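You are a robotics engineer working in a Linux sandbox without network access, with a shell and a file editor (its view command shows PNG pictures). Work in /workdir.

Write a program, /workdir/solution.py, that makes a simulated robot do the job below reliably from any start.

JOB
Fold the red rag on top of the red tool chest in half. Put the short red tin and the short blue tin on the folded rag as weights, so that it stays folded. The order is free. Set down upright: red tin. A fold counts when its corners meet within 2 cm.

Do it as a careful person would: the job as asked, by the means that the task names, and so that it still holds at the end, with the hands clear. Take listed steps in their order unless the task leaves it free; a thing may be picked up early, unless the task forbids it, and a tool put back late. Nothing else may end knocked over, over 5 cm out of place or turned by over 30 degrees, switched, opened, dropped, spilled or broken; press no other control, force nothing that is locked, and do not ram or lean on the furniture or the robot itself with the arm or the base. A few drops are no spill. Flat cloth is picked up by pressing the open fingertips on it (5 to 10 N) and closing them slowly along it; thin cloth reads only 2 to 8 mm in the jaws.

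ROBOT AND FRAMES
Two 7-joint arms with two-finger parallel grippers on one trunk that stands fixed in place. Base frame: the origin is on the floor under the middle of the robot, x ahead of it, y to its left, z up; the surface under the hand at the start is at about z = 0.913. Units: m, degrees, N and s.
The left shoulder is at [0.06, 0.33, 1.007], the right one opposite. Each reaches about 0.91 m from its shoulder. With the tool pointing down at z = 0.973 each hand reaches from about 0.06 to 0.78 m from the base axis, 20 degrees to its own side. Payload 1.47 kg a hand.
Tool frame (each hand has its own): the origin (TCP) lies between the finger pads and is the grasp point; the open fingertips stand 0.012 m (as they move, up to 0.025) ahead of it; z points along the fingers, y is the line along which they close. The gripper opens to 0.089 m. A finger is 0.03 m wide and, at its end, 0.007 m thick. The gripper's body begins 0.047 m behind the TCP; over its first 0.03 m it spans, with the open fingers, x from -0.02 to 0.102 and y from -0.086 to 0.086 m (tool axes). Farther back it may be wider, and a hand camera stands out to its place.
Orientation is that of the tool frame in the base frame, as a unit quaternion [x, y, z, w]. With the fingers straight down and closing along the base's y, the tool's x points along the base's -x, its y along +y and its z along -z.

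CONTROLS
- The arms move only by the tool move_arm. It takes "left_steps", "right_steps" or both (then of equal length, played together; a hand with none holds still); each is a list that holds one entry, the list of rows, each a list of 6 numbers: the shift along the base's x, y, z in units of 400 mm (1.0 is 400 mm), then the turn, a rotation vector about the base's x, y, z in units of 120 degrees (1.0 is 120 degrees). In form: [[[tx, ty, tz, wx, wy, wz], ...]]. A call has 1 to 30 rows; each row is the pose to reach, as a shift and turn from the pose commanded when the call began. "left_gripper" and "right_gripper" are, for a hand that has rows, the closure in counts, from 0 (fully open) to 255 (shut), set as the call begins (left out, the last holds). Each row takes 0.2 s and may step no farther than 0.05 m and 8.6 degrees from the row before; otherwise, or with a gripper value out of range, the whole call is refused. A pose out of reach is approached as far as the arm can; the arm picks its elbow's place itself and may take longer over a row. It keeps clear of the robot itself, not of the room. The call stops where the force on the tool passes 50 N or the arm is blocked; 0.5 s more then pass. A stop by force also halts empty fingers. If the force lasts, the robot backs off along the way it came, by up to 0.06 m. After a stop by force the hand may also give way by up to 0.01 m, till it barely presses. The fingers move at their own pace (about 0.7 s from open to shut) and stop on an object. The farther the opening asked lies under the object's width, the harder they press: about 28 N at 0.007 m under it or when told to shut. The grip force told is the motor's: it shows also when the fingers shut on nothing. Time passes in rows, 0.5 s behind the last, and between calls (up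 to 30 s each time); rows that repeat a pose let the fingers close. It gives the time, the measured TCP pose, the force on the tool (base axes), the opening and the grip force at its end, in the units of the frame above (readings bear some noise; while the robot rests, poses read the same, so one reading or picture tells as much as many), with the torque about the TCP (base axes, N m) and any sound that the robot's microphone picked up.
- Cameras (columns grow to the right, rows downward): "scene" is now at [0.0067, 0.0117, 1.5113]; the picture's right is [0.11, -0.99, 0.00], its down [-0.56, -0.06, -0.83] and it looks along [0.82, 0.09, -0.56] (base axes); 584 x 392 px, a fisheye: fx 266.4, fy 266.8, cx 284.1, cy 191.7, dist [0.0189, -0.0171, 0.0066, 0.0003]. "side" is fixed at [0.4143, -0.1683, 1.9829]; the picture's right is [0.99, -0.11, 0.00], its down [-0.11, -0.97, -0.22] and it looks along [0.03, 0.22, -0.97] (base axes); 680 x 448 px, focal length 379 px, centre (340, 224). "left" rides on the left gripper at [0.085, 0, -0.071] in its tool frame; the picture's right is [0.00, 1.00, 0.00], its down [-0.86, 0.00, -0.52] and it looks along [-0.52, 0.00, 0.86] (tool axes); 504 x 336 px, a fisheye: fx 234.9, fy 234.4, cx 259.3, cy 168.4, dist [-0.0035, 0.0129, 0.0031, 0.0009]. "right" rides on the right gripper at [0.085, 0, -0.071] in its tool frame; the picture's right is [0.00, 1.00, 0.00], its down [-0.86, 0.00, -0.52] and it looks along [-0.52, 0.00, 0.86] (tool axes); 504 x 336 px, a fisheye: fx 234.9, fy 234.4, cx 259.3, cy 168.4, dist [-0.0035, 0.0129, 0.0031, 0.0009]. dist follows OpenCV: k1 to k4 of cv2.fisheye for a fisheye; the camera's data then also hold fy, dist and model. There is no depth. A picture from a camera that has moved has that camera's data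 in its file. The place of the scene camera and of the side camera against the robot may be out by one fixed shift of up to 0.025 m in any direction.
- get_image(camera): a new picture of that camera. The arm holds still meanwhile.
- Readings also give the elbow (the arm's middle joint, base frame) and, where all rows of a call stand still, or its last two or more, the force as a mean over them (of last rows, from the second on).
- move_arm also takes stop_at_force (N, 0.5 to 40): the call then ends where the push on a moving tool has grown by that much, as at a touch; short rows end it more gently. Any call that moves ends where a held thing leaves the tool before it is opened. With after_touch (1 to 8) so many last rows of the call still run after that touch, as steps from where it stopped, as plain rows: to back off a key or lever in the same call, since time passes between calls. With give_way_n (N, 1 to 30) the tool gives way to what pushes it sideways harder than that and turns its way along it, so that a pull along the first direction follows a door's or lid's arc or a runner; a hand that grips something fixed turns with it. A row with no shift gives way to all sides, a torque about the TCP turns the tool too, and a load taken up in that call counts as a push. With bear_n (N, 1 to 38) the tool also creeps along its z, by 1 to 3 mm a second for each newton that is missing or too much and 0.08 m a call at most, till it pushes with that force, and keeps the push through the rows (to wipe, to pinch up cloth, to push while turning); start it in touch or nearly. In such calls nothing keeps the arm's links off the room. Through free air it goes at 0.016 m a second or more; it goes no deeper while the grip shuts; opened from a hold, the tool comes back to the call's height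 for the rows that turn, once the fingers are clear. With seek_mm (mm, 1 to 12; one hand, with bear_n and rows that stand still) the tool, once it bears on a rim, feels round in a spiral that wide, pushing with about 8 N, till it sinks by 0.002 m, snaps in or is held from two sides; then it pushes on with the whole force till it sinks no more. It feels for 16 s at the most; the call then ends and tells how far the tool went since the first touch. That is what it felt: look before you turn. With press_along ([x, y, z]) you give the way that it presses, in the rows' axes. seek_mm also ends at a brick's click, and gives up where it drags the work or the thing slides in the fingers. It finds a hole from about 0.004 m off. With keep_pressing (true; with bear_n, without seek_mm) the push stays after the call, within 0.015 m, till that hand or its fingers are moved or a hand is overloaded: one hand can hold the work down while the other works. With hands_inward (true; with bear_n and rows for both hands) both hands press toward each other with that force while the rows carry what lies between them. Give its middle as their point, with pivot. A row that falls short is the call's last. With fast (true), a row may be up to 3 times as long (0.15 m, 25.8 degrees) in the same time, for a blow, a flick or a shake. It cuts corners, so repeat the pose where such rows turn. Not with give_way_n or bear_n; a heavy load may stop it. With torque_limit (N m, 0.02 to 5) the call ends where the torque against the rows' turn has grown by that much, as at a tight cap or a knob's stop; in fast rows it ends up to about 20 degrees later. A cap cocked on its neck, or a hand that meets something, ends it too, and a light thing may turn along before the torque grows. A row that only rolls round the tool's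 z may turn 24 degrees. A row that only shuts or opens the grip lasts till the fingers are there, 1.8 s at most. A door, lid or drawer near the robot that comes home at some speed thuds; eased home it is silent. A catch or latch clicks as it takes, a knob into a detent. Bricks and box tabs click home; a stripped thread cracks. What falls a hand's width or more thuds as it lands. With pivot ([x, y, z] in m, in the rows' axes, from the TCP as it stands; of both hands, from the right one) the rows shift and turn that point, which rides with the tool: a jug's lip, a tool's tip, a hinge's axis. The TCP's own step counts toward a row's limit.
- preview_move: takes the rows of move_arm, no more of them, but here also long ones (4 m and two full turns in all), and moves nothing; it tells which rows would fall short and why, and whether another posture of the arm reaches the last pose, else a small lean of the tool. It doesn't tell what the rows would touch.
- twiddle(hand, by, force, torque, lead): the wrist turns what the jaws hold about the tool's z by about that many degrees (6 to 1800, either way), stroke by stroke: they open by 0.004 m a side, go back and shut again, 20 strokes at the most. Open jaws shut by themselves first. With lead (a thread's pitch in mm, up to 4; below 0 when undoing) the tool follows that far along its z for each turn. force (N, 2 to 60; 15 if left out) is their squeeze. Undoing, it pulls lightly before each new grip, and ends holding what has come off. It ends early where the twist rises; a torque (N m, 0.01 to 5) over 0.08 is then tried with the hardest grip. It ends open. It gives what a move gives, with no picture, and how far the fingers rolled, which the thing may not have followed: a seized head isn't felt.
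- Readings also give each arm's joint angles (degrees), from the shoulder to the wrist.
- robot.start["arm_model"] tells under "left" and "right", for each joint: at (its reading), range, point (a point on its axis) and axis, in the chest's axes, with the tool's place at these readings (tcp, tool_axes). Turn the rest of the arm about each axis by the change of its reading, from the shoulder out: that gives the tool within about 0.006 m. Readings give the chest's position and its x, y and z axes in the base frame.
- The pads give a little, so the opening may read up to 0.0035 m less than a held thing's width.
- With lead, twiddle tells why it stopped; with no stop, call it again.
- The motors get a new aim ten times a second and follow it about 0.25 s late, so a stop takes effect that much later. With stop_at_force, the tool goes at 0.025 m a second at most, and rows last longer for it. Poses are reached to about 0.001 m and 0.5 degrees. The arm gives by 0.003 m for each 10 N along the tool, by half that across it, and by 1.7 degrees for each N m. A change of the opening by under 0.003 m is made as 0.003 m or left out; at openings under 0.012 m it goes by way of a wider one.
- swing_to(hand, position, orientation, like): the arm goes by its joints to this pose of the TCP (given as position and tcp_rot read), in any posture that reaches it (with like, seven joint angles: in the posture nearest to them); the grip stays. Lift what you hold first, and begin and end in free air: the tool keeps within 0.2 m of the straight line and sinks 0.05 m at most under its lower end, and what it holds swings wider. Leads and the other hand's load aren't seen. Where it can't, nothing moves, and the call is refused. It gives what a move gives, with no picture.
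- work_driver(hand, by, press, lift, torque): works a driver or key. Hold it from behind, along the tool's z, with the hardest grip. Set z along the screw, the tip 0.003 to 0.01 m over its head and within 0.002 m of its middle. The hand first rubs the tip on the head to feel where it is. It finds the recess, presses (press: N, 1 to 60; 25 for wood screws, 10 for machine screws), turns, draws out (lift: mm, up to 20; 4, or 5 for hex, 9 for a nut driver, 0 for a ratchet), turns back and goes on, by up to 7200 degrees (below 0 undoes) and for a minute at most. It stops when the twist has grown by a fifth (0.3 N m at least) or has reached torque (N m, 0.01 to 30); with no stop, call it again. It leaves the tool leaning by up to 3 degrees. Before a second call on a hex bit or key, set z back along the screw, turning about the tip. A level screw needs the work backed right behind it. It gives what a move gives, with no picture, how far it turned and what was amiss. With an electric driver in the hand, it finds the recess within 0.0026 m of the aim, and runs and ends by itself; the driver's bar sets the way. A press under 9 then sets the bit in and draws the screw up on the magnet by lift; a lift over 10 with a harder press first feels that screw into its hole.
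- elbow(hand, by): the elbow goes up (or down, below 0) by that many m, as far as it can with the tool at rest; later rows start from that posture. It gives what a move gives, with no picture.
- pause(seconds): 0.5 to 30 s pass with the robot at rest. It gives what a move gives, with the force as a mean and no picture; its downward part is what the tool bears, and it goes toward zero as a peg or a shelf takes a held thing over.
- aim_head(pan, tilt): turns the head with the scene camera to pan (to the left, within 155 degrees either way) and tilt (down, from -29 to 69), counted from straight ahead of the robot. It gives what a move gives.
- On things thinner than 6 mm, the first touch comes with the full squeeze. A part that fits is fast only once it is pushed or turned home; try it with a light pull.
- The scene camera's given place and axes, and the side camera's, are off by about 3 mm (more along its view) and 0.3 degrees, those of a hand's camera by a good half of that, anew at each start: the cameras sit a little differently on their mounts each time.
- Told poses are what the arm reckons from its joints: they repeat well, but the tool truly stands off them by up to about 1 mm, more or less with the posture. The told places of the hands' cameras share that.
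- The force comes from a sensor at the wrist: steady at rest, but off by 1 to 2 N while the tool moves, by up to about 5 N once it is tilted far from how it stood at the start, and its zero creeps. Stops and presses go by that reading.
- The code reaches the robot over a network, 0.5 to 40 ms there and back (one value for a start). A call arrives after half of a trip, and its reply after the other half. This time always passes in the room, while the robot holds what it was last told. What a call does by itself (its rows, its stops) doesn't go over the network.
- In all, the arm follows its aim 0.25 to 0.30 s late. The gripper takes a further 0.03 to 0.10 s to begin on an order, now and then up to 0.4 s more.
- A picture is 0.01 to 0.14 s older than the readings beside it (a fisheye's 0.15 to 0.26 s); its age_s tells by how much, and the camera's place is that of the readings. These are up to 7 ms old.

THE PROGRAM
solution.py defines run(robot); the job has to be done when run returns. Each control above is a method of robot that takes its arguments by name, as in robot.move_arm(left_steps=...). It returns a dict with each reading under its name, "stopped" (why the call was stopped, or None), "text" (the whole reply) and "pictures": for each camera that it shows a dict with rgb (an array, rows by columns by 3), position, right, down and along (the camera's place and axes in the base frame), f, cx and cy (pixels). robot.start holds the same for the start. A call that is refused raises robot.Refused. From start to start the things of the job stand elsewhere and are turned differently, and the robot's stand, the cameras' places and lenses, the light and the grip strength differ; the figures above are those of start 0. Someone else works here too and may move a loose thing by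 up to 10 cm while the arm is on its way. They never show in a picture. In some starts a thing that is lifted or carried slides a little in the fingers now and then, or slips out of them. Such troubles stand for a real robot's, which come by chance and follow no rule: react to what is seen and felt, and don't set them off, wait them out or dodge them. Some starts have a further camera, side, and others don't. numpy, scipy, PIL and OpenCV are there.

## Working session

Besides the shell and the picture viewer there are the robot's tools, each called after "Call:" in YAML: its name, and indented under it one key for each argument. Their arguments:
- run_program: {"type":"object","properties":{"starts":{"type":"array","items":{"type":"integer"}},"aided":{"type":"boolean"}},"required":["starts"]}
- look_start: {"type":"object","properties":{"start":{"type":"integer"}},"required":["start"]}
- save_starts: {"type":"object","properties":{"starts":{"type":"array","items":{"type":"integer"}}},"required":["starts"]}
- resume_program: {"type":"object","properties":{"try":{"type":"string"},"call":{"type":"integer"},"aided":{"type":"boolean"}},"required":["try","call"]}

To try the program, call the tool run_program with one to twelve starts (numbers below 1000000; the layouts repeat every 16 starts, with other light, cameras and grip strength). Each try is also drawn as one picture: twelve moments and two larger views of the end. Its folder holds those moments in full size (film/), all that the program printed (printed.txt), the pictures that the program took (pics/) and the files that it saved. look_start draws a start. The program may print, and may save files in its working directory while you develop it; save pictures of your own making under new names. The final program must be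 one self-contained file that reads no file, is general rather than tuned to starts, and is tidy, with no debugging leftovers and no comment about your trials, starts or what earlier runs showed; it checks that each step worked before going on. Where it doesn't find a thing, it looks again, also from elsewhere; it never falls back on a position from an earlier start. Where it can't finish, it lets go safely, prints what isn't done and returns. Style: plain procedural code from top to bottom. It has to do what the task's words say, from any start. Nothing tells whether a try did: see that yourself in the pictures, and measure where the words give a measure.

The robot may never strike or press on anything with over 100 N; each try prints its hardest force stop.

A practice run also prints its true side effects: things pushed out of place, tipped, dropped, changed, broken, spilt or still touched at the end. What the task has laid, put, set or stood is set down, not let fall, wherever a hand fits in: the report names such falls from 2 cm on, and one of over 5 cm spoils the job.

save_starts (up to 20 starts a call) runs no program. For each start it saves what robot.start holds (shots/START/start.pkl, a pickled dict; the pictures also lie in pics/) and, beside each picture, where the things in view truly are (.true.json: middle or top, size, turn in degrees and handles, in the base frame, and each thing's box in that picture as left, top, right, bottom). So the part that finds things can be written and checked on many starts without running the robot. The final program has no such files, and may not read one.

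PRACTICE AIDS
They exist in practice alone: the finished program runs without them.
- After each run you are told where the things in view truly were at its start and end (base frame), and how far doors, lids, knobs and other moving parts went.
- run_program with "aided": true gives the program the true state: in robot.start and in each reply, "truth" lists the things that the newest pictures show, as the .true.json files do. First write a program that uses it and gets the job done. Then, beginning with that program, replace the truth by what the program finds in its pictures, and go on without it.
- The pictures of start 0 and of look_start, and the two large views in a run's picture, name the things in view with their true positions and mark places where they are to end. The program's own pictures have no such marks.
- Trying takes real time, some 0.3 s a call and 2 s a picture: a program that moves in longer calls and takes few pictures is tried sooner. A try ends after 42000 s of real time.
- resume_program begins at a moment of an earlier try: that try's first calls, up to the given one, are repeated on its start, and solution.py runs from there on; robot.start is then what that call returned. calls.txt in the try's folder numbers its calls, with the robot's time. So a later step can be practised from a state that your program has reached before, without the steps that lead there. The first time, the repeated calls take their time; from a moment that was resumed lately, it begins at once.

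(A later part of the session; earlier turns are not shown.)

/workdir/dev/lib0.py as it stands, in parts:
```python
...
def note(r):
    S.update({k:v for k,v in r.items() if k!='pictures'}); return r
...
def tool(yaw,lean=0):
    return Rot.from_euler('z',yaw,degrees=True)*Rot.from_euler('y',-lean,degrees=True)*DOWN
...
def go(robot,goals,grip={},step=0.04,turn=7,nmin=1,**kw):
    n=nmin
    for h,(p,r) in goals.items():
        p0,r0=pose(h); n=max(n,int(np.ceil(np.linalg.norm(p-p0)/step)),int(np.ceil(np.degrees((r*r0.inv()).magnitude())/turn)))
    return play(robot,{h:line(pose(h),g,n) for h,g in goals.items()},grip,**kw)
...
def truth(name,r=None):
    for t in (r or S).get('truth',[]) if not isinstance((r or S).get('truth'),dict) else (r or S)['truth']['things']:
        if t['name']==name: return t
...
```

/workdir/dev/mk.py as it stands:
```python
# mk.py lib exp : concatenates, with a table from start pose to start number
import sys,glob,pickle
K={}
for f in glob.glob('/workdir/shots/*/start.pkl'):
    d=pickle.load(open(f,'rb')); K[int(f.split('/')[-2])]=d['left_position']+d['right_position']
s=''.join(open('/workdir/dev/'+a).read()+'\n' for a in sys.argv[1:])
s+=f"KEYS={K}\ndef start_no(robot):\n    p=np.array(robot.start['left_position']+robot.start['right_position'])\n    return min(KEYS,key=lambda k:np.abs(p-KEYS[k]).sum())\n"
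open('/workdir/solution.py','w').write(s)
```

Call:
run_program:
  starts: [4,20,36,52,68,84,100,116]
  aided: true

```text
start 4: the program ran to its end; ended at 35 s after 17 calls; force stops 0; side effects: none; picture: runs/009_start4/film.png
truly, at the start (base frame, m): shop rag middle [0.569, -0.001, 0.914], its own corners [[0.665, 0.199, 0.914], [0.38, 0.098, 0.914], [0.476, -0.191, 0.914], [0.761, -0.09, 0.914]], 100% lying open; mechanic's chest top top [0.57, 0.15, 0.913], turned -90.0 degrees; paste tin middle [0.561, 0.349, 0.948], turned -77.0 degrees; tips tin middle [0.772, 0.252, 0.938], turned 144.0 degrees; mechanic chest wrenches drawer middle [0.496, 0.15, 0.836], slid to 0.0 (shut 0.0, open 0.344); tee hex key middle [0.76, -0.14, 1.395], turned -90.0 degrees
truly, at the end (base frame, m): shop rag middle [0.639, 0.026, 0.916], its own corners [[0.669, 0.201, 0.914], [0.645, 0.189, 0.926], [0.737, -0.097, 0.924], [0.755, -0.091, 0.914]], 52% lying open; mechanic's chest top top [0.57, 0.15, 0.913], turned -90.0 degrees; paste tin middle [0.561, 0.349, 0.948], turned -77.0 degrees; tips tin middle [0.772, 0.252, 0.938], turned 144.0 degrees; wax tin middle [0.648, 0.43, 0.943], turned 180.0 degrees; mechanic chest wrenches drawer middle [0.496, 0.15, 0.836], slid to 0.0 (shut 0.0, open 0.344); mechanic chest sockets drawer middle [0.496, 0.15, 0.761], slid to 0.0 (shut 0.0, open 0.344); mechanic chest drills drawer middle [0.496, 0.15, 0.686], slid to 0.0 (shut 0.0, open 0.344); tee hex key middle [0.76, -0.14, 1.395], turned -90.0 degrees; mechanic chest files drawer middle [0.496, 0.15, 0.611], slid to 0.0 (shut 0.0, open 0.344); tee hex key middle [0.76, 0.19, 1.401], turned -90.0 degrees; tee hex key middle [0.76, 0.025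, 1.398], turned -90.0 degrees
truly, parts that move: mechanic chest wrenches drawer slides from 0 (shut) to 344 (open) mm: 0 at the start, 0 to 0 on the way, 0 at the end; mechanic chest sockets drawer slides from 0 (shut) to 344 (open) mm: 0 at the start, 0 to 0 on the way, 0 at the end; mechanic chest drills drawer slides from 0 (shut) to 344 (open) mm: 0 at the start, 0 to 0 on the way, 0 at the end; tip five drawer slides from 0 (shut) to 144 (open) mm: 0 at the start, 0 to 0 on the way, 0 at the end; mechanic chest files drawer slides from 0 (shut) to 344 (open) mm: 0 at the start, 0 to 0 on the way, 0 at the end; mechanic chest clamps drawer slides from 0 (shut) to 344 (open) mm: 0 at the start, 0 to 0 on the way, 0 at the end
up -144 -1 84 | -140 1 84 moved -2 -6 0.002 0.0024
down -35 -3 13 | -29 0 13 moved 4 -6
open -27 -3 12 | -19 0 10 moved 4 -6
end -27 -3 12 | -19 0 10 moved 4 -6
later -27 -3 12 | -19 0 10 moved 4 -6

start 20: the program ran to its end; ended at 39 s after 18 calls; force stops 0; side effects: none; picture: runs/009_start20/film.png
truly, at the start (base frame, m): shop rag middle [0.569, -0.001, 0.914], its own corners [[0.665, 0.199, 0.914], [0.38, 0.098, 0.914], [0.476, -0.191, 0.914], [0.761, -0.089, 0.914]], 100% lying open; mechanic's chest top top [0.57, 0.15, 0.913], turned -90.0 degrees; paste tin middle [0.561, 0.349, 0.948], turned -77.0 degrees; tips tin middle [0.772, 0.252, 0.938], turned 144.0 degrees; mechanic chest wrenches drawer middle [0.496, 0.15, 0.836], slid to 0.0 (shut 0.0, open 0.344)
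truly, at the end (base frame, m): shop rag middle [0.642, 0.024, 0.916], its own corners [[0.671, 0.198, 0.914], [0.656, 0.187, 0.928], [0.741, -0.097, 0.924], [0.754, -0.095, 0.914]], 51% lying open; mechanic's chest top top [0.57, 0.15, 0.913], turned -90.0 degrees; paste tin middle [0.561, 0.349, 0.948], turned -77.0 degrees; tips tin middle [0.772, 0.252, 0.938], turned 144.0 degrees; mechanic chest wrenches drawer middle [0.496, 0.15, 0.836], slid to 0.0 (shut 0.0, open 0.344); wax tin middle [0.648, 0.43, 0.943], turned 180.0 degrees; mechanic chest sockets drawer middle [0.496, 0.15, 0.761], slid to 0.0 (shut 0.0, open 0.344); mechanic chest drills drawer middle [0.496, 0.15, 0.686], slid to 0.0 (shut 0.0, open 0.344); tee hex key middle [0.76, -0.14, 1.395], turned -90.0 degrees; mechanic chest files drawer middle [0.496, 0.15, 0.611], slid to 0.0 (shut 0.0, open 0.344); tee hex key middle [0.76, 0.025, 1.398], turned -90.0 degrees; tee hex key middle [0.76, 0.19, 1.401], turned -90.0 degrees
truly, parts that move: mechanic chest wrenches drawer slides from 0 (shut) to 344 (open) mm: 0 at the start, 0 to 0 on the way, 0 at the end; mechanic chest sockets drawer slides from 0 (shut) to 344 (open) mm: 0 at the start, 0 to 0 on the way, 0 at the end; mechanic chest drills drawer slides from 0 (shut) to 344 (open) mm: 0 at the start, 0 to 0 on the way, 0 at the end; mechanic chest files drawer slides from 0 (shut) to 344 (open) mm: 0 at the start, 0 to 0 on the way, 0 at the end; mechanic chest clamps drawer slides from 0 (shut) to 344 (open) mm: 0 at the start, 0 to 0 on the way, 0 at the end
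up -150 -4 85 | -138 10 88 moved -3 -10 0.0024 0.0024
down -44 -9 14 | -32 6 17 moved 5 -9
open -43 -13 29 | -33 10 25 moved 5 -9
end -18 -5 14 | -13 2 10 moved 5 -9
later -18 -5 14 | -13 2 10 moved 5 -9

start 36: the program ran to its end; ended at 40 s after 18 calls; force stops 0; side effects: none; picture: runs/009_start36/film.png
truly, at the start (base frame, m): shop rag middle [0.569, -0.001, 0.914], its own corners [[0.665, 0.199, 0.914], [0.38, 0.098, 0.914], [0.476, -0.191, 0.914], [0.761, -0.09, 0.914]], 100% lying open; mechanic's chest top top [0.57, 0.15, 0.913], turned -90.0 degrees; paste tin middle [0.561, 0.349, 0.948], turned -77.0 degrees; tips tin middle [0.772, 0.252, 0.938], turned 144.0 degrees; mechanic chest wrenches drawer middle [0.496, 0.15, 0.836], slid to 0.0 (shut 0.0, open 0.344); wax tin middle [0.648, 0.43, 0.943], turned 180.0 degrees
truly, at the end (base frame, m): shop rag middle [0.642, 0.023, 0.916], its own corners [[0.662, 0.197, 0.914], [0.659, 0.186, 0.929], [0.761, -0.081, 0.919], [0.757, -0.092, 0.914]], 51% lying open; mechanic's chest top top [0.57, 0.15, 0.913], turned -90.0 degrees; paste tin middle [0.561, 0.349, 0.948], turned -77.0 degrees; tips tin middle [0.772, 0.252, 0.938], turned 144.0 degrees; mechanic chest wrenches drawer middle [0.496, 0.15, 0.836], slid to 0.0 (shut 0.0, open 0.344); wax tin middle [0.648, 0.43, 0.943], turned 180.0 degrees; mechanic chest sockets drawer middle [0.496, 0.15, 0.761], slid to 0.0 (shut 0.0, open 0.344); mechanic chest drills drawer middle [0.496, 0.15, 0.686], slid to 0.0 (shut 0.0, open 0.344); tee hex key middle [0.76, -0.14, 1.395], turned -90.0 degrees; mechanic chest files drawer middle [0.496, 0.15, 0.611], slid to 0.0 (shut 0.0, open 0.344); tee hex key middle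 [0.76, 0.025, 1.398], turned -90.0 degrees; tee hex key middle [0.76, 0.19, 1.401], turned -90.0 degrees
truly, parts that move: mechanic chest wrenches drawer slides from 0 (shut) to 344 (open) mm: 0 at the start, 0 to 0 on the way, 0 at the end; mechanic chest sockets drawer slides from 0 (shut) to 344 (open) mm: 0 at the start, 0 to 0 on the way, 0 at the end; mechanic chest drills drawer slides from 0 (shut) to 344 (open) mm: 0 at the start, 0 to 0 on the way, 0 at the end; mechanic chest files drawer slides from 0 (shut) to 344 (open) mm: 0 at the start, 0 to 0 on the way, 0 at the end; mechanic chest clamps drawer slides from 0 (shut) to 344 (open) mm: 0 at the start, 0 to 0 on the way, 0 at the end
up -159 -16 85 | -148 4 78 moved -3 -4 0.0023 0.0021
down -44 -15 13 | -16 7 24 moved -3 -4
open -7 -9 15 | -2 8 19 moved -3 -4
end -7 -9 15 | 7 9 5 moved -3 -4
later -7 -9 15 | 7 9 5 moved -3 -4

start 52: the program ran to its end; ended at 40 s after 18 calls; force stops 0; side effects: none; picture: runs/009_start52/film.png
truly, at the start (base frame, m): shop rag middle [0.569, -0.001, 0.914], its own corners [[0.665, 0.199, 0.914], [0.38, 0.098, 0.914], [0.476, -0.191, 0.914], [0.761, -0.09, 0.914]], 100% lying open; mechanic's chest top top [0.57, 0.15, 0.913], turned -90.0 degrees; paste tin middle [0.561, 0.349, 0.948], turned -77.0 degrees; tips tin middle [0.772, 0.252, 0.938], turned 144.0 degrees; tee hex key middle [0.76, -0.14, 1.395], turned -90.0 degrees; mechanic chest wrenches drawer middle [0.496, 0.15, 0.836], slid to 0.0 (shut 0.0, open 0.344); tee hex key middle [0.76, 0.025, 1.398], turned -90.0 degrees
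truly, at the end (base frame, m): shop rag middle [0.644, 0.024, 0.916], its own corners [[0.663, 0.196, 0.914], [0.666, 0.19, 0.926], [0.766, -0.085, 0.922], [0.755, -0.094, 0.914]], 52% lying open; mechanic's chest top top [0.57, 0.15, 0.913], turned -90.0 degrees; paste tin middle [0.561, 0.349, 0.948], turned -77.0 degrees; tips tin middle [0.772, 0.252, 0.938], turned 144.0 degrees; mechanic chest wrenches drawer middle [0.496, 0.15, 0.836], slid to 0.0 (shut 0.0, open 0.344); wax tin middle [0.648, 0.43, 0.943], turned 180.0 degrees; mechanic chest sockets drawer middle [0.496, 0.15, 0.761], slid to 0.0 (shut 0.0, open 0.344); mechanic chest drills drawer middle [0.496, 0.15, 0.686], slid to 0.0 (shut 0.0, open 0.344); tee hex key middle [0.76, 0.025, 1.398], turned -90.0 degrees; tee hex key middle [0.76, -0.14, 1.395], turned -90.0 degrees; mechanic chest files drawer middle [0.496, 0.15, 0.611], slid to 0.0 (shut 0.0, open 0.344); tee hex key middle [0.76, 0.19, 1.401], turned -90.0 degrees
truly, parts that move: mechanic chest wrenches drawer slides from 0 (shut) to 344 (open) mm: 0 at the start, 0 to 0 on the way, 0 at the end; mechanic chest sockets drawer slides from 0 (shut) to 344 (open) mm: 0 at the start, 0 to 0 on the way, 0 at the end; mechanic chest drills drawer slides from 0 (shut) to 344 (open) mm: 0 at the start, 0 to 0 on the way, 0 at the end; mechanic chest files drawer slides from 0 (shut) to 344 (open) mm: 0 at the start, 0 to 0 on the way, 0 at the end; mechanic chest clamps drawer slides from 0 (shut) to 344 (open) mm: 0 at the start, 0 to 0 on the way, 0 at the end
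up -174 -25 81 | -164 16 85 moved -3 -7 0.0024 0.0024
down -57 -21 15 | -40 5 16 moved -3 -6
open -27 -10 34 | -28 8 34 moved -3 -7
end 1 -7 12 | 13 5 8 moved -3 -7
later 1 -7 12 | 13 5 8 moved -3 -7

start 68: the program ran to its end; ended at 33 s after 15 calls; force stops 0; side effects: none; picture: runs/009_start68/film.png
truly, at the start (base frame, m): shop rag middle [0.569, -0.001, 0.914], its own corners [[0.665, 0.199, 0.914], [0.38, 0.098, 0.914], [0.476, -0.191, 0.914], [0.761, -0.089, 0.914]], 100% lying open; mechanic's chest top top [0.57, 0.15, 0.913], turned -90.0 degrees; paste tin middle [0.561, 0.349, 0.948], turned -77.0 degrees; tips tin middle [0.772, 0.252, 0.938], turned 144.0 degrees; mechanic chest wrenches drawer middle [0.496, 0.15, 0.836], slid to 0.0 (shut 0.0, open 0.344); mechanic chest sockets drawer middle [0.496, 0.15, 0.761], slid to 0.0 (shut 0.0, open 0.344); wax tin middle [0.648, 0.43, 0.943], turned 180.0 degrees
truly, at the end (base frame, m): shop rag middle [0.639, 0.026, 0.916], its own corners [[0.666, 0.2, 0.914], [0.644, 0.189, 0.925], [0.74, -0.096, 0.925], [0.755, -0.091, 0.914]], 52% lying open; mechanic's chest top top [0.57, 0.15, 0.913], turned -90.0 degrees; paste tin middle [0.561, 0.349, 0.948], turned -77.0 degrees; tips tin middle [0.772, 0.252, 0.938], turned 144.0 degrees; wax tin middle [0.648, 0.43, 0.943], turned 180.0 degrees; mechanic chest wrenches drawer middle [0.496, 0.15, 0.836], slid to 0.0 (shut 0.0, open 0.344); mechanic chest sockets drawer middle [0.496, 0.15, 0.761], slid to 0.0 (shut 0.0, open 0.344); mechanic chest drills drawer middle [0.496, 0.15, 0.686], slid to 0.0 (shut 0.0, open 0.344); tee hex key middle [0.76, -0.14, 1.395], turned -90.0 degrees; mechanic chest files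 drawer middle [0.496, 0.15, 0.611], slid to 0.0 (shut 0.0, open 0.344); tee hex key middle [0.76, 0.19, 1.401], turned -90.0 degrees; tee hex key middle [0.76, 0.025, 1.398], turned -90.0 degrees
truly, parts that move: mechanic chest wrenches drawer slides from 0 (shut) to 344 (open) mm: 0 at the start, 0 to 0 on the way, 0 at the end; mechanic chest sockets drawer slides from 0 (shut) to 344 (open) mm: 0 at the start, 0 to 0 on the way, 0 at the end; mechanic chest drills drawer slides from 0 (shut) to 344 (open) mm: 0 at the start, 0 to 0 on the way, 0 at the end; tip five drawer slides from 0 (shut) to 144 (open) mm: 0 at the start, 0 to 0 on the way, 0 at the end; mechanic chest files drawer slides from 0 (shut) to 344 (open) mm: 0 at the start, 0 to 0 on the way, 0 at the end; mechanic chest clamps drawer slides from 0 (shut) to 344 (open) mm: 0 at the start, 0 to 0 on the way, 0 at the end
up -142 0 83 | -139 2 84 moved -3 -7 0.0019 0.0026
down -33 -2 13 | -30 0 14 moved 1 -6
end -24 -3 11 | -16 0 11 moved 1 -6
later -24 -3 11 | -16 0 11 moved 1 -6

start 84: the program ran to its end; ended at 38 s after 16 calls; force stops 0; side effects: none; picture: runs/009_start84/film.png
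truly, at the start (base frame, m): shop rag middle [0.569, -0.001, 0.914], its own corners [[0.665, 0.199, 0.914], [0.38, 0.098, 0.914], [0.476, -0.191, 0.914], [0.761, -0.09, 0.914]], 100% lying open; mechanic's chest top top [0.57, 0.15, 0.913], turned -90.0 degrees; paste tin middle [0.561, 0.349, 0.948], turned -77.0 degrees; tips tin middle [0.772, 0.252, 0.938], turned 144.0 degrees; mechanic chest wrenches drawer middle [0.496, 0.15, 0.836], slid to 0.0 (shut 0.0, open 0.344); tee hex key middle [0.76, -0.14, 1.395], turned -90.0 degrees; tee hex key middle [0.76, 0.025, 1.398], turned -90.0 degrees
truly, at the end (base frame, m): shop rag middle [0.64, 0.026, 0.916], its own corners [[0.671, 0.2, 0.914], [0.656, 0.189, 0.927], [0.74, -0.098, 0.926], [0.753, -0.092, 0.914]], 51% lying open; mechanic's chest top top [0.57, 0.15, 0.913], turned -90.0 degrees; paste tin middle [0.561, 0.349, 0.948], turned -77.0 degrees; tips tin middle [0.772, 0.252, 0.938], turned 144.0 degrees; mechanic chest wrenches drawer middle [0.496, 0.15, 0.836], slid to 0.0 (shut 0.0, open 0.344); wax tin middle [0.648, 0.43, 0.943], turned 180.0 degrees; mechanic chest sockets drawer middle [0.496, 0.15, 0.761], slid to 0.0 (shut 0.0, open 0.344); mechanic chest drills drawer middle [0.496, 0.15, 0.686], slid to 0.0 (shut 0.0, open 0.344); mechanic chest files drawer middle [0.496, 0.15, 0.611], slid to 0.0 (shut 0.0, open 0.344); tee hex key middle [0.76, -0.14, 1.395], turned -90.0 degrees; tee hex key middle [0.76, 0.19, 1.401], turned -90.0 degrees; tee hex key middle [0.76, 0.025, 1.398], turned -90.0 degrees
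truly, parts that move: mechanic chest wrenches drawer slides from 0 (shut) to 344 (open) mm: 0 at the start, 0 to 0 on the way, 0 at the end; mechanic chest sockets drawer slides from 0 (shut) to 344 (open) mm: 0 at the start, 0 to 0 on the way, 0 at the end; mechanic chest drills drawer slides from 0 (shut) to 344 (open) mm: 0 at the start, 0 to 0 on the way, 0 at the end; mechanic chest files drawer slides from 0 (shut) to 344 (open) mm: 0 at the start, 0 to 0 on the way, 0 at the end; mechanic chest clamps drawer slides from 0 (shut) to 344 (open) mm: 0 at the start, 0 to 0 on the way, 0 at the end
up -152 -3 89 | -145 4 88 moved -2 -8 0.0023 0.0023
down -45 -6 22 | -36 0 20 moved 6 -8
end -18 -5 13 | -14 -1 12 moved 6 -8
later -18 -5 13 | -14 -1 12 moved 6 -8

start 100: the program ran to its end; ended at 39 s after 18 calls; force stops 0; side effects: none; picture: runs/009_start100/film.png
truly, at the start (base frame, m): shop rag middle [0.569, -0.001, 0.914], its own corners [[0.665, 0.199, 0.914], [0.38, 0.098, 0.914], [0.476, -0.191, 0.914], [0.761, -0.09, 0.914]], 100% lying open; mechanic's chest top top [0.57, 0.15, 0.913], turned -90.0 degrees; paste tin middle [0.561, 0.349, 0.948], turned -77.0 degrees; tips tin middle [0.772, 0.252, 0.938], turned 144.0 degrees; mechanic chest wrenches drawer middle [0.496, 0.15, 0.836], slid to 0.0 (shut 0.0, open 0.344); wax tin middle [0.648, 0.43, 0.943], turned 180.0 degrees; mechanic chest sockets drawer middle [0.496, 0.15, 0.761], slid to 0.0 (shut 0.0, open 0.344)
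truly, at the end (base frame, m): shop rag middle [0.641, 0.027, 0.916], its own corners [[0.675, 0.201, 0.914], [0.656, 0.19, 0.926], [0.736, -0.098, 0.927], [0.754, -0.093, 0.914]], 51% lying open; mechanic's chest top top [0.57, 0.15, 0.913], turned -90.0 degrees; paste tin middle [0.561, 0.349, 0.948], turned -77.0 degrees; tips tin middle [0.772, 0.252, 0.938], turned 144.0 degrees; mechanic chest wrenches drawer middle [0.496, 0.15, 0.836], slid to 0.0 (shut 0.0, open 0.344); wax tin middle [0.648, 0.43, 0.943], turned 180.0 degrees; mechanic chest sockets drawer middle [0.496, 0.15, 0.761], slid to 0.0 (shut 0.0, open 0.344); mechanic chest drills drawer middle [0.496, 0.15, 0.686], slid to 0.0 (shut 0.0, open 0.344); mechanic chest files drawer middle [0.496, 0.15, 0.611], slid to 0.0 (shut 0.0, open 0.344); tee hex key middle [0.76, -0.14, 1.395], turned -90.0 degrees; tee hex key middle [0.76, 0.025, 1.398], turned -90.0 degrees; tee hex key middle [0.76, 0.19, 1.401], turned -90.0 degrees
truly, parts that move: mechanic chest wrenches drawer slides from 0 (shut) to 344 (open) mm: 0 at the start, 0 to 0 on the way, 0 at the end; mechanic chest sockets drawer slides from 0 (shut) to 344 (open) mm: 0 at the start, 0 to 0 on the way, 0 at the end; mechanic chest drills drawer slides from 0 (shut) to 344 (open) mm: 0 at the start, 0 to 0 on the way, 0 at the end; mechanic chest files drawer slides from 0 (shut) to 344 (open) mm: 0 at the start, 0 to 0 on the way, 0 at the end; mechanic chest clamps drawer slides from 0 (shut) to 344 (open) mm: 0 at the start, 0 to 0 on the way, 0 at the end
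up -151 -2 85 | -144 4 82 moved -1 -8 0.0023 0.0023
down -45 -4 15 | -34 3 12 moved 10 -8
open -41 -9 24 | -19 1 13 moved 10 -8
end -22 -4 12 | -19 1 13 moved 10 -8
later -22 -4 12 | -19 1 13 moved 10 -8

start 116: the program ran to its end; ended at 38 s after 16 calls; force stops 0; side effects: none; picture: runs/009_start116/film.png
truly, at the start (base frame, m): shop rag middle [0.569, -0.001, 0.914], its own corners [[0.665, 0.199, 0.914], [0.38, 0.098, 0.914], [0.476, -0.191, 0.914], [0.761, -0.089, 0.914]], 100% lying open; mechanic's chest top top [0.57, 0.15, 0.913], turned -90.0 degrees; paste tin middle [0.561, 0.349, 0.948], turned -77.0 degrees; tips tin middle [0.772, 0.252, 0.938], turned 144.0 degrees; mechanic chest wrenches drawer middle [0.496, 0.15, 0.836], slid to 0.0 (shut 0.0, open 0.344); tee hex key middle [0.76, 0.025, 1.398], turned -90.0 degrees; tee hex key middle [0.76, -0.14, 1.395], turned -90.0 degrees
truly, at the end (base frame, m): shop rag middle [0.637, 0.026, 0.916], its own corners [[0.662, 0.199, 0.914], [0.654, 0.19, 0.929], [0.747, -0.091, 0.925], [0.747, -0.093, 0.914]], 51% lying open; mechanic's chest top top [0.57, 0.15, 0.913], turned -90.0 degrees; paste tin middle [0.561, 0.349, 0.948], turned -77.0 degrees; tips tin middle [0.772, 0.252, 0.938], turned 144.0 degrees; mechanic chest wrenches drawer middle [0.496, 0.15, 0.836], slid to 0.0 (shut 0.0, open 0.344); wax tin middle [0.648, 0.43, 0.943], turned 180.0 degrees; mechanic chest sockets drawer middle [0.496, 0.15, 0.761], slid to 0.0 (shut 0.0, open 0.344); mechanic chest drills drawer middle [0.496, 0.15, 0.686], slid to 0.0 (shut 0.0, open 0.344); tee hex key middle [0.76, -0.14, 1.395], turned -90.0 degrees; mechanic chest files drawer middle [0.496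, 0.15, 0.611], slid to 0.0 (shut 0.0, open 0.344); tee hex key middle [0.76, 0.025, 1.398], turned -90.0 degrees; tee hex key middle [0.76, 0.19, 1.401], turned -90.0 degrees
truly, parts that move: mechanic chest wrenches drawer slides from 0 (shut) to 344 (open) mm: 0 at the start, 0 to 0 on the way, 0 at the end; mechanic chest sockets drawer slides from 0 (shut) to 344 (open) mm: 0 at the start, 0 to 0 on the way, 0 at the end; mechanic chest drills drawer slides from 0 (shut) to 344 (open) mm: 0 at the start, 0 to 0 on the way, 0 at the end; mechanic chest files drawer slides from 0 (shut) to 344 (open) mm: 0 at the start, 0 to 0 on the way, 0 at the end; mechanic chest clamps drawer slides from 0 (shut) to 344 (open) mm: 0 at the start, 0 to 0 on the way, 0 at the end
up -144 -9 86 | -136 6 91 moved -9 -15 0.0024 0.0029
down -42 -11 16 | -34 4 21 moved -3 -15
end -11 -6 15 | 1 2 11 moved -3 -15
later -11 -6 15 | 1 2 11 moved -3 -15
```

```bash
cd /workdir
cat > dev/d1.py <<'E'
Z=np.array([0,0,1.])
def run(robot):
    note(robot.start)
    cx,cy,_=truth("mechanic's chest top")['top']
    note(robot.aim_head(pan=8,tilt=50))
    def at(h,x,y,z,yaw,lean):
        g=(np.array([cx+x,cy+y,z]),tool(yaw,lean))
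        go(robot,{h:g}); go(robot,{h:g}); return robot.get_image(camera=h)
    at('right',-0.08,-0.17,1.17,0,10)
    go(robot,{'right':(np.array([0.33,-0.35,1.15]),tool(-20,0))})
    at('left',-0.13,0.08,1.15,0,0)
    at('left',-0.13,0.28,1.15,25,0)
    at('left',0.06,0.28,1.10,25,15)
    at('left',0.06,0.08,1.10,0,15)
    at('left',0.06,0.15,1.08,90,0)
    at('left',-0.08,0.15,1.08,90,0)
    at('left',-0.05,0.2,1.10,190,0)
    at('left',0.04,0.3,1.08,280,0)
    robot.get_image(camera='scene')
E
python3 dev/mk.py lib0.py d1.py
```

```text
(no output)
```

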